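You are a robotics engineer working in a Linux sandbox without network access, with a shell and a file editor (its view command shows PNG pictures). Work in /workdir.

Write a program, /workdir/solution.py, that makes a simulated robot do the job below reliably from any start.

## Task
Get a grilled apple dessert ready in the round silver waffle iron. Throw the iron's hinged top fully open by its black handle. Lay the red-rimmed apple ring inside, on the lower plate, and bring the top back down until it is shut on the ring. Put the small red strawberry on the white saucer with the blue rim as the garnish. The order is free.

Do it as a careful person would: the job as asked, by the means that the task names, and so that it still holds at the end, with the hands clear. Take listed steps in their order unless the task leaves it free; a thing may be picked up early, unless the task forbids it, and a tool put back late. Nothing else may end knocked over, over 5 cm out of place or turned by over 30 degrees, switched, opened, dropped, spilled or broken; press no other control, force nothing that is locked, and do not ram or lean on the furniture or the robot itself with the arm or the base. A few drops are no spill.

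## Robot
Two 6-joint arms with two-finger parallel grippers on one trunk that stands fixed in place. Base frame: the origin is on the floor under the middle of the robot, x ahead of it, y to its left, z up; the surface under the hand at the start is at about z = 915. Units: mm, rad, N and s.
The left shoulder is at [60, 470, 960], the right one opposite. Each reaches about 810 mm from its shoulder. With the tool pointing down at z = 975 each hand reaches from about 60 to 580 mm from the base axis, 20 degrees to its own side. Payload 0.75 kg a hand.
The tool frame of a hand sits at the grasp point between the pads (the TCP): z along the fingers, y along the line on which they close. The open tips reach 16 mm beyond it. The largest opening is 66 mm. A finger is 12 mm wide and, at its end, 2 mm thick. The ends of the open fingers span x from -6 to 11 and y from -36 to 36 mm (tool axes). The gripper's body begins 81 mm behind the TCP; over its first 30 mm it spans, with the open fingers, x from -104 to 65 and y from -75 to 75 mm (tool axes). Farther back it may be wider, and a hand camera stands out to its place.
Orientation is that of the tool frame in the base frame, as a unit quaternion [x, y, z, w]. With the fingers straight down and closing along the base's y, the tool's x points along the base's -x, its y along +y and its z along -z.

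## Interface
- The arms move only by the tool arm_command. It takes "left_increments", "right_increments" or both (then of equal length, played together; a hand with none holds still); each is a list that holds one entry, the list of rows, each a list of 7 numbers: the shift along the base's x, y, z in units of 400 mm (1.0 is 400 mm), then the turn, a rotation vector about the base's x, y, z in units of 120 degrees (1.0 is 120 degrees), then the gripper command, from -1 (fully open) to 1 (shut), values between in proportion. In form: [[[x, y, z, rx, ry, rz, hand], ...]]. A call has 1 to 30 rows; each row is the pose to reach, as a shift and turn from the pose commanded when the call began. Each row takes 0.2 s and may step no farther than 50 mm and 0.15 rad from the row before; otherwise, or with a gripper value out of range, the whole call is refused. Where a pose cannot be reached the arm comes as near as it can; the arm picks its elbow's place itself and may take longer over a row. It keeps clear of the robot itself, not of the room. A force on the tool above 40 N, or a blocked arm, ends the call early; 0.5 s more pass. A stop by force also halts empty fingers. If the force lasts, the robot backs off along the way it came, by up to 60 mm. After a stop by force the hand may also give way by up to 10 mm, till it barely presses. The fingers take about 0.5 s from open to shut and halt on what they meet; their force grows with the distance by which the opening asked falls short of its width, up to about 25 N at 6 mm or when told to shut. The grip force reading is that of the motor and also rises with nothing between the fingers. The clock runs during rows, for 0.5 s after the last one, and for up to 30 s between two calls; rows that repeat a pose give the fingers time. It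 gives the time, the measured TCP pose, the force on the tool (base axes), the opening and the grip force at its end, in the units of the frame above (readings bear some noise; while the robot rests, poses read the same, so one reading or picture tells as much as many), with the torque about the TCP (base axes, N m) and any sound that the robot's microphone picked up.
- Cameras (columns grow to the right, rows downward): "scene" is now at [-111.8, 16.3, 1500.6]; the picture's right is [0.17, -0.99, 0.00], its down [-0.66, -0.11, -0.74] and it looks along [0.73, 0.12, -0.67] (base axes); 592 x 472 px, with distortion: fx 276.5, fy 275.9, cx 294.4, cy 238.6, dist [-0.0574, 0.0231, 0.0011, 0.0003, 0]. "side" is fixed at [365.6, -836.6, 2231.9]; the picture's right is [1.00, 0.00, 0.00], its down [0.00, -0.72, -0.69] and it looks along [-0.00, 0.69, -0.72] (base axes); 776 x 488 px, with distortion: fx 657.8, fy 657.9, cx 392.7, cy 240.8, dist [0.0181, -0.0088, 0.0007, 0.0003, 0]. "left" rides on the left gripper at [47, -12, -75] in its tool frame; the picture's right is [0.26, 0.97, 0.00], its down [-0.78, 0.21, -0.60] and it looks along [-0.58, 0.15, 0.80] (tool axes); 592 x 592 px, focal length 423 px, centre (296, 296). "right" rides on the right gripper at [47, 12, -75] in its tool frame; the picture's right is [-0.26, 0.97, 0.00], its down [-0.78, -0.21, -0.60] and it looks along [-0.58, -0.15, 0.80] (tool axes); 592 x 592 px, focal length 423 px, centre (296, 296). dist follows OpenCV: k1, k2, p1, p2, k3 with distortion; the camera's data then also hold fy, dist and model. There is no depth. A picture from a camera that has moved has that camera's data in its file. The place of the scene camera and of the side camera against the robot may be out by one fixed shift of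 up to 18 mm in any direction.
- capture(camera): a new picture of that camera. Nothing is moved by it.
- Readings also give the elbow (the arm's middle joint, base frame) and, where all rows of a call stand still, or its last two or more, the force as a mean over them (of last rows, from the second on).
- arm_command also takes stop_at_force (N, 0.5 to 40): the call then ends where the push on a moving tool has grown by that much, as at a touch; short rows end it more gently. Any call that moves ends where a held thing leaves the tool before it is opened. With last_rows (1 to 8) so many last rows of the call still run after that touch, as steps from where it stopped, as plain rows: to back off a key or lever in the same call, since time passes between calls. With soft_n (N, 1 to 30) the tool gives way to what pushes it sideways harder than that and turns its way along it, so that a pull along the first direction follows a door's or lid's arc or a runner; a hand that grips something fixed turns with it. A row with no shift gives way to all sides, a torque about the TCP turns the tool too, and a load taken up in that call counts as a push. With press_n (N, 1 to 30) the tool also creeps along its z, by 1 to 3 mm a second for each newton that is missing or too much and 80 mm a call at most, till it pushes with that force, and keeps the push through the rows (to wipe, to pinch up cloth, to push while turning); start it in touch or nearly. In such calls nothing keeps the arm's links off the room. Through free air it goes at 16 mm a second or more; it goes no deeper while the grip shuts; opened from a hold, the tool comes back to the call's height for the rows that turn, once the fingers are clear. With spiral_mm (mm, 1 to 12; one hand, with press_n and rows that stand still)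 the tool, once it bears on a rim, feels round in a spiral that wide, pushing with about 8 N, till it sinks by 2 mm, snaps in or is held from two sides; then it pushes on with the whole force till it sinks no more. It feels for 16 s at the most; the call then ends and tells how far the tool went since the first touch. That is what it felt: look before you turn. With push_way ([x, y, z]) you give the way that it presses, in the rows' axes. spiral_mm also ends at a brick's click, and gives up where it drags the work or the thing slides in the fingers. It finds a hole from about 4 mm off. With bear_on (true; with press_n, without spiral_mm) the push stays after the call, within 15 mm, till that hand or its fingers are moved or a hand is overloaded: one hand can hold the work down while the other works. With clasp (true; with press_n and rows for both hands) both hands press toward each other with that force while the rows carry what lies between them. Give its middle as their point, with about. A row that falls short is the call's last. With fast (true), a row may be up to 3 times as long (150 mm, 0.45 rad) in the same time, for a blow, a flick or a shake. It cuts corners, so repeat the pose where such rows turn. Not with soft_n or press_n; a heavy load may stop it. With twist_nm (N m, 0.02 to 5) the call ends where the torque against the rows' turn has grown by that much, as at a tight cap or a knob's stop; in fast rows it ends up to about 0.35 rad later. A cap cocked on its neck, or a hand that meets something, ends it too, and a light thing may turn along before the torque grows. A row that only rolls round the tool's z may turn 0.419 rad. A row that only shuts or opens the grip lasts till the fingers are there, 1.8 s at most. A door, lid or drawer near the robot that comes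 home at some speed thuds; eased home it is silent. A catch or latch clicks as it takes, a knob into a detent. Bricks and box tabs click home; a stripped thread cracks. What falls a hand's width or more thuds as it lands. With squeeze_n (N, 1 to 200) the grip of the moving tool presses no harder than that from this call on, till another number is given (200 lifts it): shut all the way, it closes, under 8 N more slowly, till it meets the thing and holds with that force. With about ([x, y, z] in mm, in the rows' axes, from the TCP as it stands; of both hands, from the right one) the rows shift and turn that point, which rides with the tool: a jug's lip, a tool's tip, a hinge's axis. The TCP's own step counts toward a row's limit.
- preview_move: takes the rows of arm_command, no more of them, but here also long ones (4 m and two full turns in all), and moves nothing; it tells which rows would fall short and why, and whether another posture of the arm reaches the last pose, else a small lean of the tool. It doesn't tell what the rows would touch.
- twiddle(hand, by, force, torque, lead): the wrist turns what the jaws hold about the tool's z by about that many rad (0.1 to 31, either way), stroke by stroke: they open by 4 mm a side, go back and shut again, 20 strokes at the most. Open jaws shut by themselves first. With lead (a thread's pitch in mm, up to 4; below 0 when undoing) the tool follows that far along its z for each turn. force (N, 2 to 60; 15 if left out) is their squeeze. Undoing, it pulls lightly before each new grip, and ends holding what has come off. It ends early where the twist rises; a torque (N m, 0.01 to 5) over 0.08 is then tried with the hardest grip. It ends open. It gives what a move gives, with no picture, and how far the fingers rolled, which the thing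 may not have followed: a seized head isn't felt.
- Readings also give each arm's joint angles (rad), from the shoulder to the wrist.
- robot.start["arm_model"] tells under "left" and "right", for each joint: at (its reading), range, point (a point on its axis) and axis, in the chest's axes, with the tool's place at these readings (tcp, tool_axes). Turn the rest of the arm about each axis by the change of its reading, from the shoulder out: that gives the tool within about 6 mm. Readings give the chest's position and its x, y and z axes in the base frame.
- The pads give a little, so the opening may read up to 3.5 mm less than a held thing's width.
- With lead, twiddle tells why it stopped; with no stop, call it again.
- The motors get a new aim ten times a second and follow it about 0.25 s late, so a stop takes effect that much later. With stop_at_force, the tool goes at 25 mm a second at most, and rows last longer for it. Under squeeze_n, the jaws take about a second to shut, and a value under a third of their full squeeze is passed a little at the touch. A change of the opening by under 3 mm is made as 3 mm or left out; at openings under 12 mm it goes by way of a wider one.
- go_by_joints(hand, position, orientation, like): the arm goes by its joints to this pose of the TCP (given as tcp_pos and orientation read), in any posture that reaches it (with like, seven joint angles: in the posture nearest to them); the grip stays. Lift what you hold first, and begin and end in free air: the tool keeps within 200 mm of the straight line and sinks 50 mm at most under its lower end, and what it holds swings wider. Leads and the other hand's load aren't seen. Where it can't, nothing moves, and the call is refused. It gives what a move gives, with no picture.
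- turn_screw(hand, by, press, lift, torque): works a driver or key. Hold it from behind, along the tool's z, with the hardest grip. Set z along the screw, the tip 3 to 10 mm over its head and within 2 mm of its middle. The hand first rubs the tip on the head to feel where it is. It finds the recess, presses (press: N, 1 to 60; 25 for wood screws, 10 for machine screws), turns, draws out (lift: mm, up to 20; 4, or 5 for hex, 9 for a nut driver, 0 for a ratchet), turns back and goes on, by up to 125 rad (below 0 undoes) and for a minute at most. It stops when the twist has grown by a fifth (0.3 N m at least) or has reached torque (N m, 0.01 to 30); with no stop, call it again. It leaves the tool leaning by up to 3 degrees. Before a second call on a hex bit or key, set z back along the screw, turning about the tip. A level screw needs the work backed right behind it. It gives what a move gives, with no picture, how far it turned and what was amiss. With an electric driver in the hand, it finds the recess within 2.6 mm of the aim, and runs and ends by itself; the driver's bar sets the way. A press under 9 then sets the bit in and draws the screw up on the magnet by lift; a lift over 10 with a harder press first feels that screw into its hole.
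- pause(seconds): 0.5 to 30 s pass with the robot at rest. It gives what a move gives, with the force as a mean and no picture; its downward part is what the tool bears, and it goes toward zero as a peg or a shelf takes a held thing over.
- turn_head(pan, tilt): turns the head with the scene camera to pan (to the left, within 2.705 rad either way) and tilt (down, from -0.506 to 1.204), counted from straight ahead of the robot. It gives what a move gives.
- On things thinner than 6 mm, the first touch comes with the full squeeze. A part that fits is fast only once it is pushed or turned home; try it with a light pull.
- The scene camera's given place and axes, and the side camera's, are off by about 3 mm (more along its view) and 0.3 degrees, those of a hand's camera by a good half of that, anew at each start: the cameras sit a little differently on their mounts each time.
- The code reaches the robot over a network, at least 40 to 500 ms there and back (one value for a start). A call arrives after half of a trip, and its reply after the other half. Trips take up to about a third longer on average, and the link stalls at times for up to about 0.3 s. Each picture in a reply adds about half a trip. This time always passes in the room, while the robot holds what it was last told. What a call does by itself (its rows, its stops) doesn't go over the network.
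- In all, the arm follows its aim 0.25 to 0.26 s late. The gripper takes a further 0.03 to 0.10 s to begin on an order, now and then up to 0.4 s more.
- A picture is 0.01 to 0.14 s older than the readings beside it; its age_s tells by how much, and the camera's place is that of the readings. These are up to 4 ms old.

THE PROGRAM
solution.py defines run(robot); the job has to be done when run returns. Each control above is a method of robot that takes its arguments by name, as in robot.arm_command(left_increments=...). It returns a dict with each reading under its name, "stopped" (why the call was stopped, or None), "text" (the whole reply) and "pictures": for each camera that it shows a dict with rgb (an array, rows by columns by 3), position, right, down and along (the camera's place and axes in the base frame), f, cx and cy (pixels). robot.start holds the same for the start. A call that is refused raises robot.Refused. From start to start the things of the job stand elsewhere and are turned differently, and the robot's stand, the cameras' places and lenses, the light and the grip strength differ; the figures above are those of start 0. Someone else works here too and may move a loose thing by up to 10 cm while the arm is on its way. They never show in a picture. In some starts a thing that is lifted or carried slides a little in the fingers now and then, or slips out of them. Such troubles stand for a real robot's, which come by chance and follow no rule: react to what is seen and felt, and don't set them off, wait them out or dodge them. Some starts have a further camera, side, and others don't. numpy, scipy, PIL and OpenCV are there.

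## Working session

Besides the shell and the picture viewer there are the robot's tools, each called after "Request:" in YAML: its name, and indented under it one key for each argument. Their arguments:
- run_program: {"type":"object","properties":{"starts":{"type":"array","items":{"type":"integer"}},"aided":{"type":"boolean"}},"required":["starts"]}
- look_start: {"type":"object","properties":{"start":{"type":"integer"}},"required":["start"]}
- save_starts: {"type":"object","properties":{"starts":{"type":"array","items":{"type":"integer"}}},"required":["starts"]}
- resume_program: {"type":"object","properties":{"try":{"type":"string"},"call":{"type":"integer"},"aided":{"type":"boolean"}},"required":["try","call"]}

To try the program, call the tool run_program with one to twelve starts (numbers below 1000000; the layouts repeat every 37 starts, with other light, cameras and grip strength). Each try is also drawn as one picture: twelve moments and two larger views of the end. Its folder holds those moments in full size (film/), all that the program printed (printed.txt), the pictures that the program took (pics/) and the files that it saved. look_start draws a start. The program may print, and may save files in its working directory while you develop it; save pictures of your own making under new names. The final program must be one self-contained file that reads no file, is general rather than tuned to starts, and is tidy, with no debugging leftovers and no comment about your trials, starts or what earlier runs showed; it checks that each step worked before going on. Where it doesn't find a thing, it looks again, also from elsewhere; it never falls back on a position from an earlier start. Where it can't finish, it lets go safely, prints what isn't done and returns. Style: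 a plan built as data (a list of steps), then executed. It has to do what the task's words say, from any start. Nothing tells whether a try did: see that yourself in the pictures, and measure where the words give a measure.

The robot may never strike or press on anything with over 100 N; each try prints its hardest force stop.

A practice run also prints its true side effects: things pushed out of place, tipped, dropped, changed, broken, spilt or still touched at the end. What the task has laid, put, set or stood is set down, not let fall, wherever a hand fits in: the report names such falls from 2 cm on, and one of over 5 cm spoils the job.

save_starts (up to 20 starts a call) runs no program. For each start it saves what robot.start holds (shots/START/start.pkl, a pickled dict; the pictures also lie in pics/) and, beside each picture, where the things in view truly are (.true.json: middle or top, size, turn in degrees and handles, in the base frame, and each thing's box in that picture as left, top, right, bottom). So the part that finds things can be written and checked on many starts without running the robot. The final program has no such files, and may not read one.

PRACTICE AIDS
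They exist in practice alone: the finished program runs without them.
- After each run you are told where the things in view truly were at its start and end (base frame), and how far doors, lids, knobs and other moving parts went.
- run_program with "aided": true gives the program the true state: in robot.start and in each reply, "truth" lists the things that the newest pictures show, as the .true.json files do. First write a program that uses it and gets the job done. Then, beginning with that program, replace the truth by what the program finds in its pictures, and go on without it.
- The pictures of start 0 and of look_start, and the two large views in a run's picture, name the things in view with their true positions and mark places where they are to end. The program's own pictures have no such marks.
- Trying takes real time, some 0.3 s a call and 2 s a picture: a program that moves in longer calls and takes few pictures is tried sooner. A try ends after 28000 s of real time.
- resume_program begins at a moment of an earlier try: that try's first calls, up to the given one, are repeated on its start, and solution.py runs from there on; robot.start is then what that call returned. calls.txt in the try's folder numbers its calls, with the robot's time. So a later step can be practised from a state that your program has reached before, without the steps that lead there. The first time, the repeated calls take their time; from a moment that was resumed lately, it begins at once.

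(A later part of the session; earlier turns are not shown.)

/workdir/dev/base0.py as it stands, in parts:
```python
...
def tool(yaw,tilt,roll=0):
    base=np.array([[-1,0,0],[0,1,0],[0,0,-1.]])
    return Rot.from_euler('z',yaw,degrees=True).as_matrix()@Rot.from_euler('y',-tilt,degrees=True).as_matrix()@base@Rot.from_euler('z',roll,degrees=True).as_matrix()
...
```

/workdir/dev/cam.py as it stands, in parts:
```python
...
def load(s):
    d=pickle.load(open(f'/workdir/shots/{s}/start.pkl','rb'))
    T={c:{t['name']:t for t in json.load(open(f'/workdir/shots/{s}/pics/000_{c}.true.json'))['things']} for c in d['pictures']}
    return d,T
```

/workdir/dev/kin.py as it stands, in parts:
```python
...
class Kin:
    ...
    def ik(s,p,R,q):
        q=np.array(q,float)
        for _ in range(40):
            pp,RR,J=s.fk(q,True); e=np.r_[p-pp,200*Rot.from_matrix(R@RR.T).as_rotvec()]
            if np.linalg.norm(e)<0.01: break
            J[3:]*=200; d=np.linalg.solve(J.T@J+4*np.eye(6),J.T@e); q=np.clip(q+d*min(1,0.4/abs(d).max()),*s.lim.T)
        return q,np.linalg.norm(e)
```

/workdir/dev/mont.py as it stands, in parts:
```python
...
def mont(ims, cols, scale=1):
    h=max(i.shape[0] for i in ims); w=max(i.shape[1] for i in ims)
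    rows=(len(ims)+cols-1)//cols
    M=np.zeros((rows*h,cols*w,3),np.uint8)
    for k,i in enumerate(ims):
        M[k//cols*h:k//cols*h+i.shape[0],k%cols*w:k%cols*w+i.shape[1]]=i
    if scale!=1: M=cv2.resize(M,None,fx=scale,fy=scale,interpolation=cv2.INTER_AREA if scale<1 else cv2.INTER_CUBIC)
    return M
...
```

View /workdir/dev/m1.png

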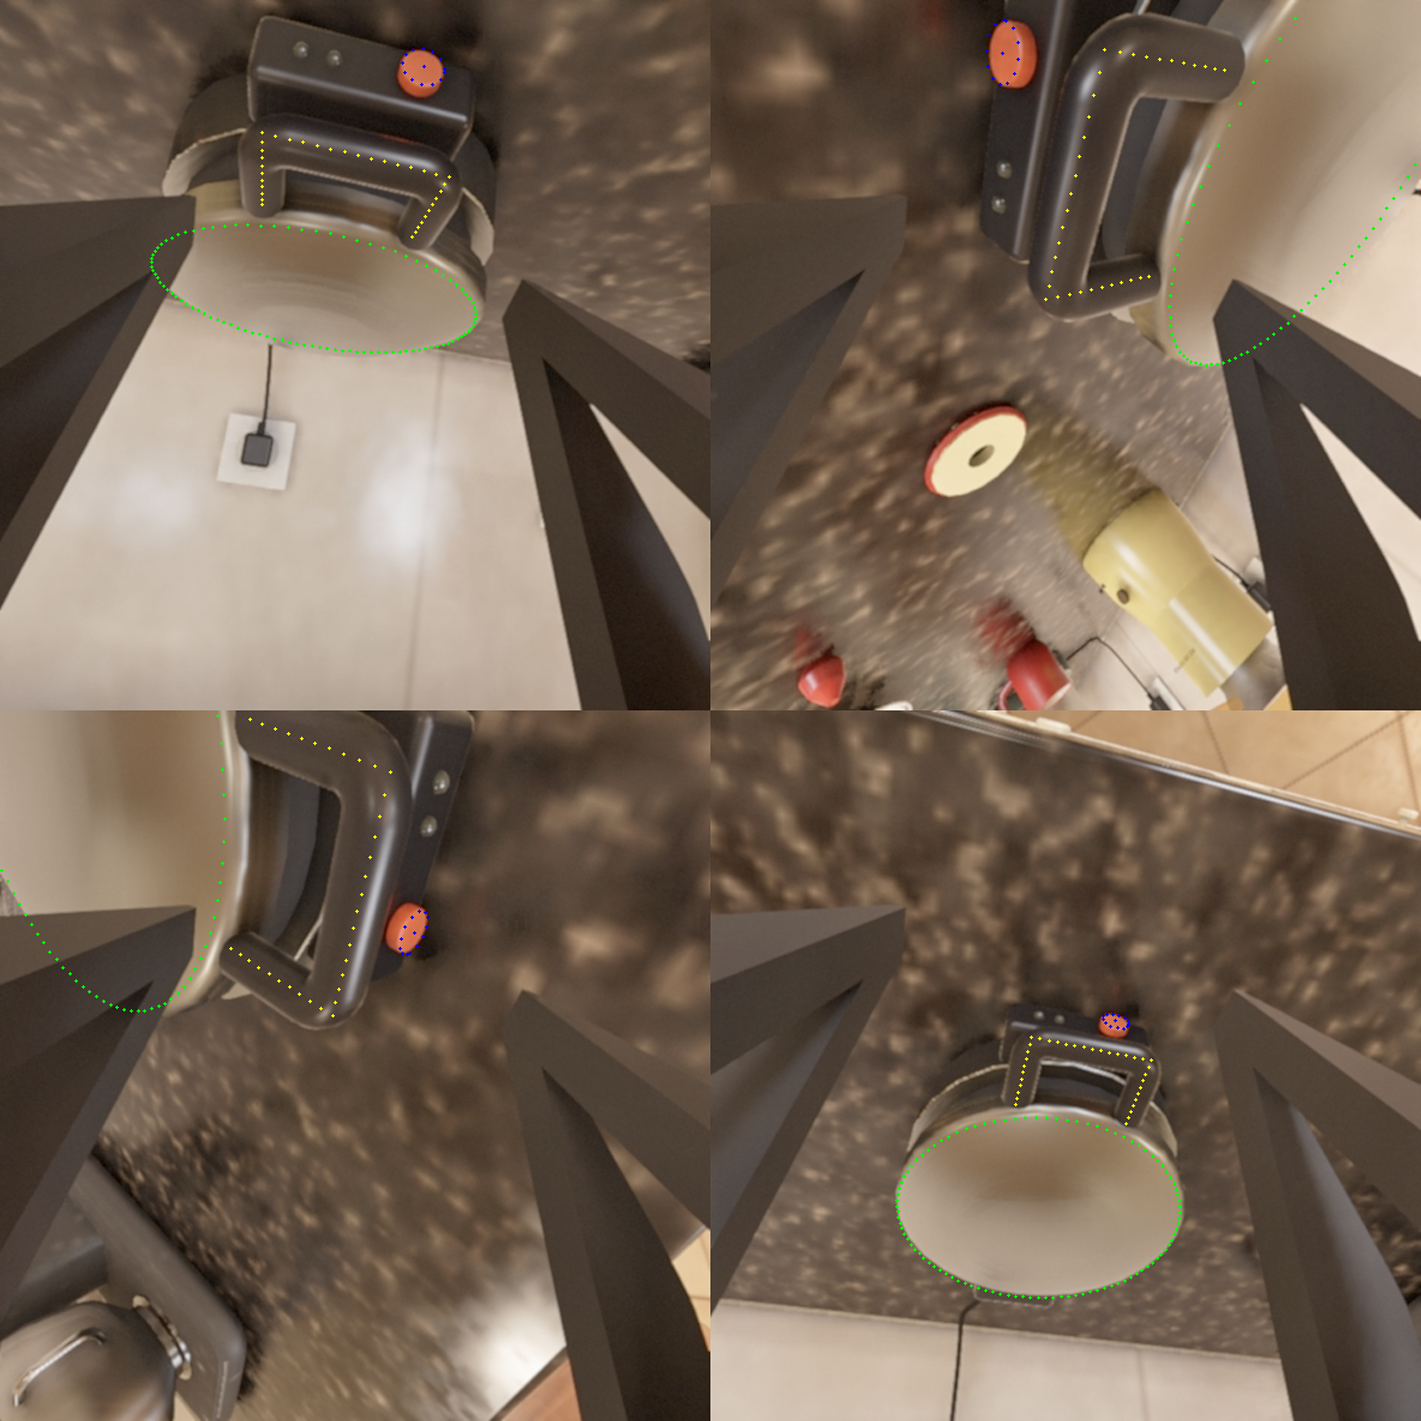

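```bash
cd /workdir/dev; cat > a6.py <<'E'
from kin import *
from base0 import tool
import pickle
np.set_printoptions(precision=2,suppress=True,linewidth=200)
d=pickle.load(open('../shots/0/start.pkl','rb')); K=Kin(d,'left')
def H(ic,th):
    t=np.radians(th); return np.array([ic[0]+109-255*np.cos(t)+5*np.sin(t),ic[1],992+255*np.sin(t)+5*np.cos(t)])
for ic in [(553,210),(553,310),(553,470),(553,610),(603,360),(603,460)]:
  for yaw in (0,-15):
    if yaw and ic[1]>400: continue
    o=[]
    for th in (0,30,50,70,80,90,100,103):
        best=None
        for pitch in range(90,-40,-2):
            R=tool(yaw,90-pitch,90); w=H(ic,th)-200*R[:,2]-[60,470,960]
            if np.linalg.norm(w)<595: best=pitch;break
        q,e=K.ik(H(ic,th),R,np.array([0,0,1.4,0,1,-1.5]))
        o.append('%d:%s(%.2f,%.2f)'%(th,best,q[3],q[4]))
    print(ic,yaw,*o)
for t in (0,10,20,30,40,45,50,60):
    print(t,[round(np.sqrt(595**2-(z+200*np.cos(np.radians(t))-960)**2)+200*np.sin(np.radians(t))) for z in (932,965,1000,1040)])
E
python3 a6.py
```

```text
(553, 210) 0 0:90(-0.00,1.45) 30:90(-0.00,2.00) 50:60(-0.31,1.66) 70:36(-0.52,1.27) 80:26(-0.61,1.09) 90:14(-0.77,0.84) 100:0(-1.12,0.59) 103:-4(-1.24,0.54)
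(553, 210) -15 0:90(-0.00,1.45) 30:90(-0.00,2.00) 50:64(-0.14,1.70) 70:40(-0.22,1.24) 80:30(-0.24,1.04) 90:20(-0.26,0.81) 100:8(-0.34,0.51) 103:4(-0.40,0.41)
(553, 310) 0 0:90(-0.00,1.38) 30:90(-0.00,1.86) 50:74(-0.11,1.91) 70:48(-0.26,1.47) 80:36(-0.33,1.20) 90:26(-0.39,0.98) 100:16(-0.49,0.75) 103:12(-0.56,0.64)
(553, 310) -15 0:90(-0.00,1.38) 30:90(-0.00,1.86) 50:74(-0.03,1.87) 70:48(-0.03,1.39) 80:38(-0.02,1.20) 90:28(0.00,0.96) 100:18(0.04,0.71) 103:16(0.05,0.68)
(553, 470) 0 0:90(-0.00,1.36) 30:90(-0.00,1.81) 50:80(-0.00,1.98) 70:54(-0.00,1.55) 80:42(-0.00,1.28) 90:34(-0.00,1.14) 100:24(-0.00,0.87) 103:20(-0.00,0.75)
(553, 610) 0 0:90(-0.00,1.37) 30:90(-0.00,1.85) 50:74(0.10,1.87) 70:48(0.23,1.43) 80:38(0.27,1.24) 90:28(0.33,1.01) 100:18(0.40,0.77) 103:14(0.46,0.67)
(603, 360) 0 0:90(-0.00,1.42) 30:90(-0.00,1.94) 50:66(-0.11,1.73) 70:40(-0.21,1.23) 80:30(-0.25,1.05) 90:18(-0.32,0.77) 100:4(-0.53,0.44) 103:-2(-0.75,0.31)
(603, 360) -15 0:90(-0.00,1.42) 30:90(-0.00,1.94) 50:66(0.02,1.70) 70:42(0.07,1.29) 80:30(0.12,1.02) 90:18(0.19,0.73) 100:4(0.38,0.40) 103:0(0.48,0.33)
(603, 460) 0 0:90(-0.00,1.40) 30:90(-0.00,1.90) 50:68(-0.01,1.73) 70:44(-0.02,1.33) 80:32(-0.02,1.05) 90:22(-0.03,0.84) 100:8(-0.05,0.47) 103:4(-0.06,0.38)
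0 [570, 559, 544, 525]
10 [605, 594, 581, 561]
20 [642, 631, 618, 600]
30 [677, 668, 655, 638]
40 [710, 702, 691, 676]
45 [726, 718, 708, 694]
50 [740, 733, 724, 710]
60 [764, 759, 751, 740]
```

```bash
cd /workdir; cat > dev/base1.py <<'E'
import numpy as np, pickle, time, cv2
from scipy.spatial.transform import Rotation as Rot
np.set_printoptions(precision=1,suppress=True,linewidth=200)
LOG=[]
J6=[0,1,3,4,5,6]
def tool(yaw,tilt,roll=0):
    base=np.array([[-1,0,0],[0,1,0],[0,0,-1.]])
    return Rot.from_euler('z',yaw,degrees=True).as_matrix()@Rot.from_euler('y',-tilt,degrees=True).as_matrix()@base@Rot.from_euler('z',roll,degrees=True).as_matrix()
def rv(R): return Rot.from_matrix(R).as_rotvec()
class Kin:
    def __init__(s,start,side):
        m=start['arm_model'][side]; c=np.array(start['chest position'])
        s.q0=np.array(m['at'])[J6]; s.lim=np.array(m['range'])[J6]
        s.pt=np.array(m['point'])[J6]+c; a=np.array(m['axis'])[J6]; s.ax=a/np.linalg.norm(a,axis=1)[:,None]
        s.tcp=np.array(m['tcp'])+c; s.R0=Rot.from_matrix(np.array(m['tool_axes']).T).as_matrix()
    def fk(s,q,jac=False):
        R=np.eye(3); t=np.zeros(3); A=[];P=[]
        Rs=Rot.from_rotvec(s.ax*(q-s.q0)[:,None]).as_matrix()
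        for i in range(6):
            A.append(R@s.ax[i]); P.append(R@s.pt[i]+t)
            t=t+R@(s.pt[i]-Rs[i]@s.pt[i]); R=R@Rs[i]
        p=R@s.tcp+t
        if jac:
            A=np.array(A); return p,R@s.R0,np.r_[np.cross(A,p-np.array(P)).T,A.T]
        return p,R@s.R0
    def ik(s,p,R,q):
        q=np.array(q,float)
        for _ in range(40):
            pp,RR,J=s.fk(q,True); e=np.r_[p-pp,200*rv(R@RR.T)]
            if np.linalg.norm(e)<0.01: break
            J[3:]*=200; d=np.linalg.solve(J.T@J+4*np.eye(6),J.T@e); q=np.clip(q+d*min(1,0.4/abs(d).max()),*s.lim.T)
        return q,np.linalg.norm(e)
def slim(r):
    r=dict(r)
    if 'pictures' in r:
        r['pictures']={c:{**p,'rgb':cv2.imencode('.jpg',p['rgb'],[1,97,cv2.IMWRITE_JPEG_SAMPLING_FACTOR,cv2.IMWRITE_JPEG_SAMPLING_FACTOR_444])[1]} for c,p in r['pictures'].items()}
    return r
class Arm:
    def __init__(s,robot,side):
        s.r=robot; s.side=side; s.last=robot.start; s.g=-1.; s.k=Kin(robot.start,side)
        s.b=np.array([3,17,10,2,5,3.5])/1000; s.s=np.zeros(6); s.qc=s.q
    @property
    def p(s): return np.array(s.last[s.side+'_tcp_pos'],float)
    @property
    def q(s):
        q=np.array(s.last[s.side+'_joint angles'])[J6]
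        p,R,J=s.k.fk(q,True); J=J[:3]
        return q+J.T@np.linalg.solve(J@J.T+1e4*np.eye(3),s.p-p)
    @property
    def R(s): return s.k.fk(s.q)[1]
    def path(s,poses,tag='',anchor=True,**kw):
        if anchor: s.qd=s.q
        q=s.qd; p0,R0=s.k.fk(q+s.b*s.s); rows=[]; s0=s.s.copy(); edge=q.copy()
        for p,R in poses:
            q,e=s.k.ik(p,R,q)
            if e>1: print('IK miss',e)
            mv=abs(q-edge)>0.0012
            s.s=np.where(mv,np.sign(q-edge),s.s); edge=np.where(mv,q,edge)
            pc,Rc=s.k.fk(q+s.b*s.s)
            rows.append([float(x) for x in (*((pc-p0)/400),*(rv(Rc@R0.T)/np.radians(120)),s.g)])
        dq=q-s.qd; s.qd=q
        s.last=L=s.r.arm_command(**{s.side+'_increments':[rows]},**kw)
        print(tag,'t',L['t'],'to',np.array(p),'err',s.p-p,'dq',dq*1000,'rev',(s.s-s0).astype(int),'qerr',(s.q-q)*1000,'F',L[s.side+'_wrist_force'],'w',L[s.side+'_width'],L[s.side+'_gripper_force'],L['stopped'] or '')
        LOG.append(dict(tag=tag,side=s.side,reply=slim(L),qd=q))
    def go(s,p,R,w=None,step=25,hold=0,tag='',**kw):
        if w is not None: s.g=1-2*w/66
        p=np.array(p,float); p0,R0=s.p,s.R; v=rv(R@R0.T)
        n=int(max(1,np.ceil(np.linalg.norm(p-p0)/step),np.ceil(np.linalg.norm(v)/0.1)))
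        poses=[(p0+(p-p0)*k/n,Rot.from_rotvec(v*k/n).as_matrix()@R0) for k in range(1,n+1)]
        poses+=[poses[-1]]*hold
        for i in range(0,len(poses),30):
            s.path(poses[i:i+30],tag,**kw)
            if s.last['stopped']: break
    def pic(s,tag='',cam=None):
        r=s.r.capture(camera=cam or s.side)
        LOG.append(dict(tag=tag,side=s.side,reply=slim(r),prev=slim(s.last)))
        return r
def truth(r): 
    t=r['truth']
    if isinstance(t,dict): t=t.get('things',t)
    return {x['name']:x for x in t}
def dump(): pickle.dump(LOG,open('log.pkl','wb'))
def run(robot):
    LOG.append(dict(tag='start',reply=slim(robot.start)))
    try: run2(robot)
    finally: dump()
E
cat > dev/e2.py <<'E'
def run2(robot):
    T=truth(robot.start)
    a=Arm(robot,'left')
    H0=np.array(T['waffle iron lid']['handles'][0]); P=np.array(T['waffle iron lid']['pivot'])
    def H(th): return P+Rot.from_euler('y',th,degrees=True).apply(H0-P)
    def Rt(th): return tool(0,90-np.interp(th,[0,50,100],[40,35,10]),-90)
    R=Rt(0); 
    a.go(H0-R[:,2]*120,R,w=40); a.go(H0-R[:,2]*40,R); a.go(H0-R[:,2]*40,R); a.pic('pre')
    a.go(H0,R,step=10);a.go(H0,R); a.pic('at')
    a.go(H0,R,w=0,hold=5,squeeze_n=15,tag='grip'); a.pic('grip')
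    first=True
    for t in range(0,100,10):
        a.path([(H(x),Rt(x)) for x in np.linspace(t,t+10,5)[1:]],tag='arc%d'%(t+10),anchor=first); first=False
        if t%20==0 or t==90: print('lid',truth(a.pic('arc%d'%(t+10)))['waffle iron lid']['now'])
        if a.last['stopped']: break
    a.pic('open','side'); a.pic('open','scene')
    R=Rt(100)
    a.go(a.p,R,w=40,hold=4,tag='let go'); print('lid',truth(a.pic('letgo'))['waffle iron lid']['now'])
    a.go(H(100)-R[:,2]*60,R); print('lid',truth(a.pic('back'))['waffle iron lid']['now'])
    a.go([H0[0]+40,H0[1],1150],tool(0,15,0),w=66); a.pic('plate')
    a.go([H0[0]+100,H0[1],1080],tool(0,15,0),w=66); a.pic('plate')
    a.go([300,470,1160],tool(0,0,0));a.pic('open','side'); print('lid',truth(a.pic('open','scene'))['waffle iron lid']['now'])
    a.go(H(100)-R[:,2]*60,R,w=40)
    a.go(H(100),R,step=10); a.go(H(100),R)
    a.go(H(100),R,w=0,hold=5,squeeze_n=15,tag='grip'); a.pic('grip')
    first=True
    for t in range(100,0,-10):
        a.path([(H(x),Rt(x)) for x in np.linspace(t,t-10,5)[1:]],tag='arc%d'%(t-10),anchor=first); first=False
        if t%20==0 or t==10: print('lid',truth(a.pic('arc%d'%(t-10)))['waffle iron lid']['now'])
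        if a.last['stopped']: break
    R=Rt(0)
    a.go(a.p,R,w=40,hold=4,tag='let go'); a.go(H0-R[:,2]*100,R)
E
cat dev/base1.py dev/e2.py > solution.py
```

```text
(no output)
```

Request:
run_program:
  starts: [0]
  aided: true

```text
start 0: the program ran to its end; ended at 74 s after 61 calls; force stops 0; side effects: none; picture: runs/004_start0/film.png
truly, at the start (base frame, mm): waffle iron lid middle [543.0, 510.0, 1001.0], turned to -0.0 degrees (shut 0.0, open 100.0); apple ring middle [453.0, 296.0, 919.0], turned -15.0 degrees; hulled strawberry middle [341.0, 114.0, 930.0], turned -30.0 degrees; china saucer middle [342.0, -52.0, 927.0], turned 136.0 degrees; waffle iron power button middle [421.0, 532.0, 940.0], slid to -0.0 (shut 0.0, open 3.0); waffle iron middle [553.0, 510.0, 957.0], turned -90.0 degrees; frother start button middle [606.0, -460.0, 946.0], slid to -0.0 (shut 0.0, open 3.0); frother jug middle [680.0, -485.0, 1005.0], turned -90.0 degrees; candle drawer middle [490.0, 425.0, 777.0], slid to 0.0 (shut 0.0, open 384.0); milk frother middle [666.0, -460.0, 929.0], turned -90.0 degrees; corn cup middle [587.0, -241.0, 953.0], turned -140.0 degrees; spice drawer middle [490.0, -325.0, 777.0], slid to 0.0 (shut 0.0, open 384.0)
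truly, at the end (base frame, mm): waffle iron lid middle [557.0, 498.0, 1001.0], turned to -0.0 degrees (shut 0.0, open 100.0); apple ring middle [453.0, 296.0, 919.0], turned -15.0 degrees; hulled strawberry middle [341.0, 114.0, 930.0], turned -30.0 degrees; china saucer middle [342.0, -52.0, 927.0], turned 136.0 degrees; waffle iron power button middle [445.0, 553.0, 940.0], slid to -0.0 (shut 0.0, open 3.0); waffle iron middle [565.0, 496.0, 957.0], turned -106.0 degrees; candle drawer middle [490.0, 425.0, 777.0], slid to 0.0 (shut 0.0, open 384.0); frother start button middle [606.0, -460.0, 946.0], slid to -0.0 (shut 0.0, open 3.0); frother jug middle [680.0, -485.0, 1005.0], turned -90.0 degrees; milk frother middle [666.0, -460.0, 929.0], turned -90.0 degrees; corn cup middle [587.0, -241.0, 953.0], turned -140.0 degrees
truly, parts that move: waffle iron lid turns from 0 (shut) to 100 (open) degrees: -0 at the start, -0 to 96.8 on the way, -0 at the end; waffle iron power button slides from 0 (shut) to 3 (open) mm: -0 at the start, -0 to -0 on the way, -0 at the end; frother start button slides from 0 (shut) to 3 (open) mm: -0 at the start, -0 to -0 on the way, -0 at the end; candle drawer slides from 0 (shut) to 384 (open) mm: 0 at the start, 0 to 0 on the way, 0 at the end; spice drawer slides from 0 (shut) to 384 (open) mm: 0 at the start, 0 to 0 on the way, 0 at the end
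2  0] qerr [ -4.3   0.6  -8.8  14.1  -8.1 -11. ] F [-1.0, -1.7, -10.1] w 0.0 0.1 
arc90 t 55.6 to [ 667.  510. 1247.] err [-0.4 -0.5  1.6] dq [  -4.2 -148.9  154.8  -43.1   97.4   35.8] rev [ 0  0  2 -2  2  2] qerr [  0.4   2.  -12.4  -4.   16.5  10.2] F [23.4, 2.2, 8.7] w 0.0 0.0 
lid -0.0
arc80 t 57.5 to [ 622.6  510.  1244. ] err [-0.4 -1.4  3.5] dq [ -10.  -135.3  136.1  -17.3   86.6   12.1] rev [0 0 0 0 0 0] qerr [ 2.9 -0.7 -9.1 -4.8  6.3 10. ] F [20.3, 1.8, 8.3] w 0.0 0.0 
arc70 t 59.1 to [ 579.5  510.  1233.3] err [-3.3 -1.5  6.3] dq [ -11.4 -123.   131.4  -10.1   79.3    3.2] rev [0 0 0 0 0 0] qerr [  2.9  -8.  -11.   -7.5  16.6  16.8] F [13.2, 0.0, 4.2] w 0.0 0.1 
lid -0.0
arc60 t 60.9 to [ 538.8  510.  1215.3] err [-4.8 -1.   9.6] dq [ -12.4 -109.7  129.2   -6.    68.6   -3.1] rev [ 0  0  0  0  0 -2] qerr [ -1.1 -11.6 -18.3   1.4  26.8   2.9] F [16.9, 1.0, 9.2] w 0.0 0.1 
arc50 t 62.4 to [ 501.9  510.  1190.6] err [-5.4 -2.3 11.7] dq [-12.7 -94.2 127.6  -4.3  54.7  -7.4] rev [0 0 0 0 0 0] qerr [  2.4 -17.  -17.9  -1.1  24.3   5.3] F [14.7, 1.2, 7.7] w 0.0 0.2 
lid -0.0
arc40 t 64.2 to [ 469.9  510.  1159.7] err [-5.4 -3.2 14.8] dq [ -17.  -105.1  187.4   31.7  -60.7  -43.8] rev [ 0  0  0  2 -2  0] qerr [  7.6 -20.9 -24.7 -13.3  30.6  19. ] F [12.7, 0.7, 8.2] w 0.0 0.1 
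arc30 t 65.8 to [ 443.7  510.  1123.8] err [-7.7 -1.9 15.1] dq [-16.9 -79.7 174.1  40.5 -71.5 -54.9] rev [0 0 0 0 0 0] qerr [ -1.3 -35.8 -12.1  -0.4  26.9   3.9] F [12.7, 1.8, 8.5] w 0.0 0.1 
lid -0.0
arc20 t 67.5 to [ 424.1  510.  1083.9] err [-7.9 -3.1 15.9] dq [-14.6 -46.7 158.8  55.2 -87.7 -71.5] rev [0 0 0 0 0 0] qerr [  3.6 -44.5 -11.3 -13.6  32.9  24.4] F [13.2, 1.5, 6.9] w 0.0 0.0 
arc10 t 69.1 to [ 411.7  510.  1041.2] err [-9.3 -2.1 14.7] dq [  -9.7   -3.2  139.    86.6 -109.  -103.8] rev [0 2 0 0 0 0] qerr [ -4.9 -54.   -7.9 -18.2  50.5  24.2] F [-0.4, -0.7, 7.8] w 0.0 0.0 
lid -0.0
arc0 t 70.8 to [407. 510. 997.] err [-8.9 -1.3 16.6] dq [  -2.5   52.2  111.3  175.5 -130.4 -191.6] rev [0 0 0 0 0 0] qerr [ -2.4 -67.5  -3.5 -76.8  47.3  86.9] F [-5.4, 1.6, 12.5] w 0.0 0.1 
lid -0.0
let go t 72.8 to [ 398.1  508.7 1013.6] err [-0.3 -0.1 -3. ] dq [ -0.4   4.6 -12.6 -29.5  23.1  24.3] rev [ 0  0 -2 -2  2  2] qerr [-0.1  5.8  2.5  1.4  0.2 -2.3] F [-12.2, -1.7, -6.3] w 40.2 0.0 
 t 74.3 to [ 330.4  510.  1061.3] err [ 0.4 -0.8  5.4] dq [-122.4 -317.6    2.8  -58.9  328.3   36.8] rev [ 0 -2  0  2  0 -2] qerr [ -3.8  -8.2  -5.3  16.2  -0.1 -15.8] F [3.4, -0.9, -9.7] w 40.2 0.0
```

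```bash
cd /workdir; head -36 runs/004_start0/printed.txt | sed 's/  */ /g' | cut -c1-230
```

```text
 t 4.4 to [ 315.1 510. 1074.1] err [-1.9 -0.8 -0.2] dq [ -373.9 -531.2 842.6 407.7 -1113.7 1025. ] rev [ 1 -1 1 -1 -1 1] qerr [ 22. -7.4 -0.4 -42. 0.3 46. ] F [8.6, 4.9, 7.7] w 40.2 0.0 
 t 6.0 to [ 376.4 510. 1022.7] err [-0.3 -0.3 -5.8] dq [ 111.5 284.4 42.7 77.4 -345.5 -64.5] rev [ 0 2 0 2 0 -2] qerr [ 3.2 11.7 4.8 -8. -2. 10.5] F [-1.1, 0.1, 9.0] w 40.2 0.2 
 t 6.9 to [ 376.4 510. 1022.7] err [ 0.7 -0.3 3.7] dq [ -3.2 -11.7 -4.8 8. 2. -10.5] rev [-2 -2 -2 0 2 0] qerr [-0.9 -4.8 -4.5 9. 1. -6.5] F [3.4, -1.1, -11.1] w 40.2 0.0 
 t 8.9 to [407. 510. 997.] err [ 0.6 0.4 -2.3] dq [ 37.8 164.2 -8.2 109.9 -146.2 -105.9] rev [ 2 2 0 0 -2 0] qerr [ 0.2 8.5 -2.5 -9.7 1.2 2.9] F [-12.8, -2.1, -0.9] w 40.2 0.0 
 t 9.8 to [407. 510. 997.] err [-1.2 -0.6 2. ] dq [-0.2 -8.5 2.5 9.7 -1.2 -3. ] rev [ 0 -2 2 0 0 0] qerr [ 1.2 -10.4 4.6 3.1 -2.2 -4. ] F [13.8, 2.9, 2.2] w 40.2 0.0 
grip t 12.2 to [407. 510. 997.] err [1.7 1.2 0.8] dq [-1.2 10.4 -4.7 -3.2 2.2 4.1] rev [-2 2 -2 -2 2 2] qerr [-4. 6.4 -8.7 0.2 5.5 25.9] F [-7.4, -0.5, 0.5] w 14.8 15.1 
arc10 t 14.1 to [ 411.7 510. 1041.2] err [-1. 0.6 -6.3] dq [ 6.6 -58.6 -102.6 -175.8 124.9 165.8] rev [ 2 -2 0 0 0 0] qerr [-1.9 7.1 11.1 4.5 -6.5 -7.8] F [14.2, 1.4, -17.3] w 15.6 16.2 
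lid 8.1
arc20 t 16.0 to [ 424.1 510. 1083.9] err [-2.2 0.5 -7.7] dq [ 9.7 3.2 -139. -86.6 109. 103.8] rev [0 2 0 0 0 0] qerr [-1.2 5.5 9.4 -8.8 8.6 2.4] F [-15.4, -3.8, -10.8] w 15.6 16.1 
arc30 t 17.5 to [ 443.7 510. 1123.8] err [-1.5 0.4 -6.2] dq [ 14.6 46.7 -158.8 -55.2 87.7 71.5] rev [0 0 0 0 0 0] qerr [-2.4 4.7 6.1 -1.2 10.6 -3.1] F [-15.5, -1.1, -10.6] w 15.2 15.0 
lid 28.5
arc40 t 19.3 to [ 469.9 510. 1159.7] err [-0.4 0.4 -5.7] dq [ 16.9 79.7 -174.1 -40.5 71.5 54.9] rev [0 0 0 0 0 0] qerr [-0.2 5.2 5.4 -4.6 6.5 1. ] F [-14.9, -0.9, -10.1] w 14.8 14.0 
arc50 t 20.8 to [ 501.9 510. 1190.6] err [ 0.2 0.3 -6. ] dq [ 17. 105.1 -187.4 -31.7 60.7 43.8] rev [0 0 0 0 0 0] qerr [ 1.7 5.5 5.6 -8.3 4.8 1.3] F [-16.1, -0.6, -11.0] w 14.4 13.7 
lid 48.9
arc60 t 22.6 to [ 538.8 510. 1215.3] err [ 1.3 0.4 -6.4] dq [ 12.7 94.2 -127.6 4.3 -54.7 7.4] rev [ 0 0 0 2 -2 0] qerr [ 2.1 5.5 9.1 -8.8 -3.9 7.9] F [-16.4, 0.1, -9.8] w 14.0 13.8 
arc70 t 24.6 to [ 579.5 510. 1233.3] err [ 2.6 0.4 -5.9] dq [ 12.4 109.7 -129.2 6. -68.6 3.1] rev [0 0 0 0 0 0] qerr [ 1.7 8.7 4.7 -6.8 -5.6 8.8] F [-16.7, 0.4, -7.6] w 13.3 14.4 
lid 68.5
arc80 t 26.5 to [ 622.6 510. 1244. ] err [ 2.8 0.7 -5.3] dq [ 11.4 123. -131.4 10.1 -79.3 -3.2] rev [ 0 0 0 0 0 -2] qerr [ 0.2 6. 11.2 1.2 -18.8 -1. ] F [-19.4, -1.0, -8.5] w 12.5 14.9 
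arc90 t 28.0 to [ 667. 510. 1247.] err [ 2.6 0.5 -3.3] dq [ 10. 135.3 -136.1 17.3 -86.6 -12.1] rev [0 0 0 0 0 0] qerr [ 1.1 6.9 2.4 -5.9 -11.4 10.2] F [-19.5, -1.9, -6.3] w 12.1 13.6 
lid 87.5
arc100 t 30.2 to [ 711.2 510. 1242.3] err [1.7 0.5 0.1] dq [ 8.5 148.3 -146. 29. -89.2 -24.9] rev [0 0 0 0 0 0] qerr [ 0.3 3.5 2.7 4.9 -19.5 0. ] F [-20.3, -2.3, -3.6] w 11.7 14.6 
lid 96.8
let go t 32.8 to [ 712.9 510.5 1242.4] err [ 1.1 -1.4 -0.9] dq [ -1. 4.2 -15.3 -5.8 24.3 1.1] rev [ 0 0 0 -2 2 0] qerr [ 3.3 2.2 2.2 -4. -8.8 -22.1] F [-16.1, -1.2, -2.8] w 38.2 0.0 
lid 96.7
 t 34.5 to [ 652.1 510. 1252.7] err [ 5.6 2.1 -14.4] dq [ -15.6 -234.8 299.6 90.5 -54.5 -67.9] rev [-2 -2 2 2 -2 0] qerr [ -3.2 22.8 -6.5 -13.5 20. 6.9] F [22.5, 4.1, 8.5] w 39.8 0.0 
lid 88.8
 t 39.3 to [ 447. 510. 1150.] err [-6.9 -1. 11.8] dq [ -14.6 -194.8 32.8 -280.5 1246.2 -1365.1] rev [ 2 0 0 -2 2 0] qerr [-23.3 9.1 -55.2 45.9 75.9 -17.9] F [17.4, 3.0, 10.7] w 65.5 0.0 
 t 41.2 to [ 507. 510. 1080.] err [-2.1 -0.9 -2.1] dq [ 41.2 157.5 84.3 -50.1 -272. 30. ] rev [ 0 2 0 0 -2 2] qerr [ 2.7 -7.7 17.1 -2.5 -8.6 5. ] F [2.9, 1.3, 8.0] w 65.5 0.2 
 t 44.0 to [ 300. 470. 1160.] err [1.7 2.5 7.5] dq [ 98.1 -463.2 202.4 -23.9 520.6 97.1] rev [ 0 -2 0 0 2 0] qerr [ -6.6 5.5 -31.1 -4.8 12.3 -8.1] F [13.1, 1.6, 10.2] w 65.5 0.0 
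lid -0.0
 t 49.2 to [ 652.1 510. 1252.7] err [ 2.3 -1.9 -12.2] dq [ -94.3 470.8 -243.8 329.4 -1594.4 1252.1] rev [ 0 2 -2 0 -2 0] qerr [ 9. 8. 11.6 -57.5 3.7 55.9] F [-18.6, -1.6, -8.8] w 41.7 0.0 
 t 51.1 to [ 711.2 510. 1242.3] err [ 1.9 -0.2 -4.1] dq [ 4. 216.8 -300.9 -28.1 54.8 33. ] rev [0 0 0 0 2 0] qerr [ 1.6 6.7 -1.3 -10. 0.9 8. ] F [-23.9, -3.4, -12.4] w 41.7 0.1 
 t 52.0 to [ 711.2 510. 1242.3] err [ 2.3 0.7 -8.3] dq [-1.6 -6.7 1.3 10. -0.9 -8. ] rev [-2 -2 2 2 0 -2] qerr [ 0.2 8.4 4.4 -10.1 2.4 5. ] F [28.0, 3.8, 10.3] w 41.7 0.0 
grip t 53.9 to [ 711.2 510. 1242.3] err [0.1 2.2 5.7] dq [-0.2 -8.4 -4.4 10.1 -2.4 -5. ] rev [ 0 0 -2 0 -2 0] qerr [ -4.3 0.6 -8.8 14.1 -8.1 -11. ] F [-1.0, -1.7, -10.1] w 0.0 0.1 
arc90 t 55.6 to [ 667. 510. 1247.] err [-0.4 -0.5 1.6] dq [ -4.2 -148.9 154.8 -43.1 97.4 35.8] rev [ 0 0 2 -2 2 2] qerr [ 0.4 2. -12.4 -4. 16.5 10.2] F [23.4, 2.2, 8.7] w 0.0 0.0 
lid -0.0
```

View /workdir/runs/004_start0/film.png

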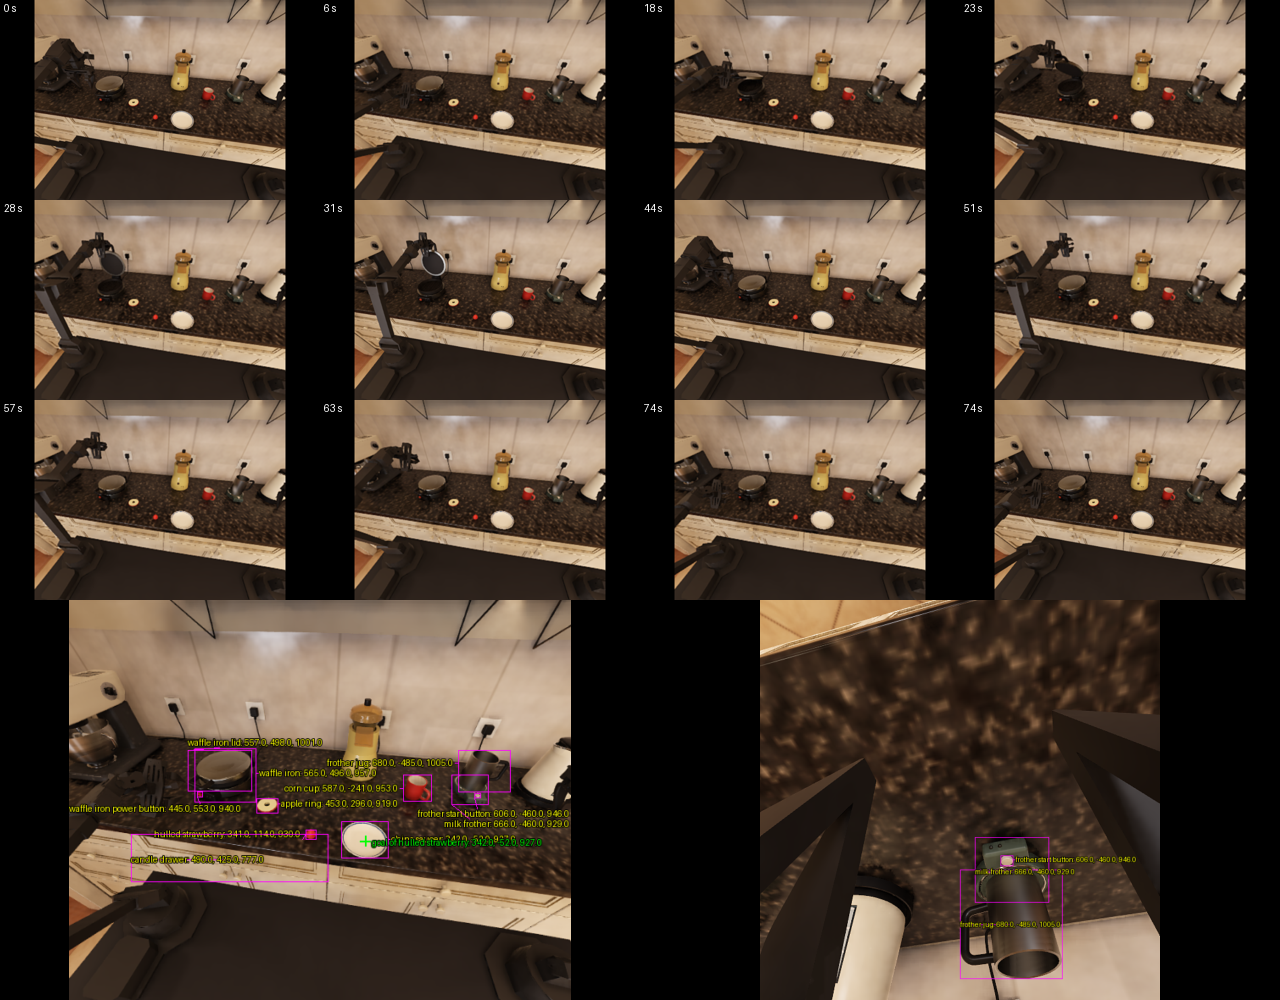

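```bash
cd /workdir/dev; cat > lg.py <<'E'
import pickle,cv2,numpy as np,glob
def unslim(r):
    for p in r.get('pictures',{}).values():
        if p['rgb'].ndim<3: p['rgb']=cv2.imdecode(p['rgb'],1)
def loadlog(n):
    f=glob.glob(f'/workdir/runs/{int(n):03d}_*/log.pkl')[0]
    L=pickle.load(open(f,'rb'))
    for e in L: unslim(e['reply'])
    return L
def pics(L):
    for i,e in enumerate(L):
        for c,p in e['reply'].get('pictures',{}).items(): yield i,e,c,p
def show(ps,out='/workdir/dev/m1.png',cols=3,scale=0.7,gamma=0.7):
    from mont import mont
    ims=[]
    for i,e,c,p in ps:
        im=np.clip(255*(p['rgb'][:,:,::-1]/255.)**gamma,0,255).astype(np.uint8).copy()
        if im.shape[1]>592: im=im[:,100:692].copy()
        cv2.putText(im,f"{i} {e['tag']}",(5,20),0,0.7,(0,255,0),2); ims.append(im)
    cv2.imwrite(out,mont(ims,cols,scale))
E
python3 - <<'E'
from lg import *
L=loadlog(4); P=[x for x in pics(L) if x[0]>0]
for k,(i,e,c,p) in enumerate(P):
    T={t['name']:t for t in e['reply']['truth']}
    print(k,i,e['tag'],c,T['waffle iron lid']['now'],T['waffle iron']['centre'],T['waffle iron']['yaw'],T['waffle iron lid']['handles'],e['prev']['left_tcp_pos'])
show([P[k] for k in (2,5,8,9,11,12)],scale=0.75)
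E
```

```text
0 4 pre left -0.0 [553.0, 510.0, 957.0] -90.0 [[407.0, 510.0, 997.0]] [377.1, 509.7, 1026.4]
1 7 at left -0.0 [553.0, 510.0, 957.0] -90.0 [[407.0, 510.0, 997.0]] [405.8, 509.4, 999.0]
2 9 grip left -0.0 [553.0, 510.0, 957.0] -90.0 [[407.0, 510.0, 997.0]] [408.7, 511.2, 997.8]
3 11 arc10 left 8.1 [553.0, 510.0, 957.0] -90.0 [[410.0, 510.0, 1033.0]] [410.7, 510.6, 1034.9]
4 14 arc30 left 28.5 [553.0, 510.0, 957.0] -90.0 [[440.0, 510.0, 1118.0]] [442.2, 510.4, 1117.6]
5 17 arc50 left 48.9 [553.0, 510.0, 957.0] -90.0 [[498.0, 510.0, 1188.0]] [502.1, 510.3, 1184.6]
6 20 arc70 left 68.5 [553.0, 510.0, 957.0] -90.0 [[573.0, 510.0, 1232.0]] [582.1, 510.4, 1227.4]
7 23 arc90 left 87.5 [553.0, 510.0, 957.0] -90.0 [[656.0, 510.0, 1247.0]] [669.6, 510.5, 1243.7]
8 25 arc100 left 96.8 [553.0, 510.0, 957.0] -90.0 [[697.0, 510.0, 1245.0]] [712.9, 510.5, 1242.4]
9 26 open side 96.8 [553.0, 510.0, 957.0] -90.0 [[697.0, 510.0, 1245.0]] [712.9, 510.5, 1242.4]
10 27 open scene 96.8 [553.0, 510.0, 957.0] -90.0 [[697.0, 510.0, 1245.0]] [712.9, 510.5, 1242.4]
11 29 letgo left 96.7 [553.0, 510.0, 957.0] -90.0 [[697.0, 510.0, 1245.0]] [714.0, 509.1, 1241.5]
12 31 back left 88.8 [553.0, 510.0, 957.0] -90.0 [[662.0, 510.0, 1247.0]] [657.7, 512.1, 1238.3]
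13 33 plate left -0.0 [565.0, 496.0, 957.0] -106.0 [[425.0, 536.0, 997.0]] [440.1, 509.0, 1161.8]
14 35 plate left -0.0 [565.0, 496.0, 957.0] -106.0 [[425.0, 536.0, 997.0]] [504.9, 509.1, 1077.9]
15 37 open side -0.0 [565.0, 496.0, 957.0] -106.0 [[425.0, 536.0, 997.0]] [301.7, 472.5, 1167.5]
16 38 open scene -0.0 [565.0, 496.0, 957.0] -106.0 [[425.0, 536.0, 997.0]] [301.7, 472.5, 1167.5]
17 43 grip left -0.0 [565.0, 496.0, 957.0] -106.0 [[425.0, 536.0, 997.0]] [711.3, 512.2, 1248.0]
18 45 arc90 left -0.0 [565.0, 496.0, 957.0] -106.0 [[425.0, 536.0, 997.0]] [666.6, 509.5, 1248.6]
19 48 arc70 left -0.0 [565.0, 496.0, 957.0] -106.0 [[425.0, 536.0, 997.0]] [576.2, 508.5, 1239.6]
20 51 arc50 left -0.0 [565.0, 496.0, 957.0] -106.0 [[425.0, 536.0, 997.0]] [496.5, 507.7, 1202.3]
21 54 arc30 left -0.0 [565.0, 496.0, 957.0] -106.0 [[425.0, 536.0, 997.0]] [436.0, 508.1, 1138.9]
22 57 arc10 left -0.0 [565.0, 496.0, 957.0] -106.0 [[425.0, 536.0, 997.0]] [402.4, 507.9, 1055.9]
23 59 arc0 left -0.0 [565.0, 496.0, 957.0] -106.0 [[425.0, 536.0, 997.0]] [398.1, 508.7, 1013.6]
```

View /workdir/dev/m1.png

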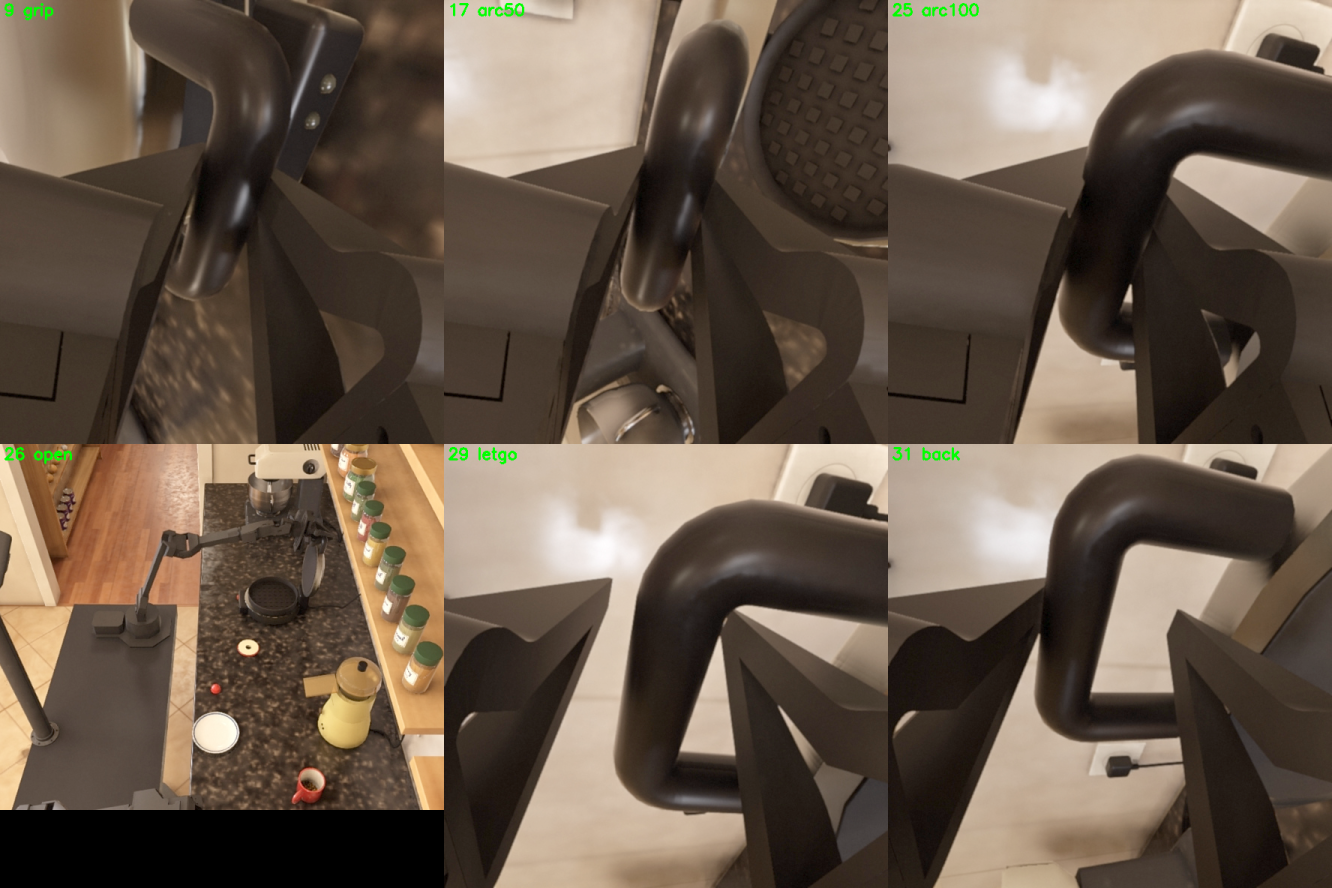

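```bash
cd /workdir; cat > dev/e3.py <<'E'
class Raw(Arm):
    def __init__(s,robot,side):
        super().__init__(robot,side); s.cp=np.array([300,470 if side=='left' else -470,1160.]); s.cR=tool(0,0,0)
    def raw(s,p,R,tag='',step=30,**kw):
        p=np.array(p,float); v=rv(R@s.cR.T)
        n=int(max(1,np.ceil(np.linalg.norm(p-s.cp)/step),np.ceil(np.linalg.norm(v)/0.12)))
        assert n<=30
        rows=[[float(x) for x in (*((p-s.cp)*k/n/400),*(v*k/n/np.radians(120)),s.g)] for k in range(1,n+1)]
        poses=[(s.cp+(p-s.cp)*k/n,Rot.from_rotvec(v*k/n).as_matrix()@s.cR) for k in range(1,n+1)]
        s.last=L=s.r.arm_command(**{s.side+'_increments':[rows]},**kw)
        s.cp=p; s.cR=R
        LOG.append(dict(tag=tag,side=s.side,reply=slim(L),poses=poses))
        if L['stopped']: print(L['stopped']); raise SystemExit
def run2(robot):
    T=truth(robot.start); ic=np.array(T['waffle iron']['centre'])
    rng=np.random.default_rng(int(ic[1]+robot.start['left_tcp_pos'][2]*10))
    for side,sg in (('left',1),('right',-1)):
        a=Raw(robot,side); sh=np.array([60,470*sg,960.])
        poses=[]
        for y,x,z,t in [(250,330,1100,0),(50,340,1000,10),(-50,400,1000,30),(-100,450,1100,40),(100,480,1100,15),(300,500,1120,15),(450,330,1120,0)]:
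            p=np.array([x,y*sg,z]); poses.append((p,tool(np.degrees(np.arctan2(p[1]-sh[1],p[0]-60)),t,0)))
        if side=='left':
            poses+=[(np.array([ic[0]-200,ic[1],1080]),tool(0,50,-90)),(np.array([ic[0]-50,ic[1],1190]),tool(0,55,-90)),(np.array([ic[0]+100,ic[1],1250]),tool(0,80,-90)),(np.array([ic[0]+150,ic[1],1240]),tool(0,85,-90)),(np.array([ic[0]-100,ic[1],1200]),tool(0,50,-45))]
        for p,R in poses:
            a.raw(p,R,'big'); a.pic('tour')
            for d in [(0,0,25),(0,0,-25),(20,0,0),(-20,0,0),(0,20,0),(0,-20,0)]:
                a.raw(a.cp+np.array(d)*(-1 if d[0] and p[0]>600 else 1),R,'mid')
            for k in range(4): a.raw(p+rng.normal(0,4,3),R,'small')
        a.raw([300,470*sg,1160.],tool(0,0,0),'home')
E
cat dev/base1.py dev/e3.py > solution.py
```

```text
(no output)
```

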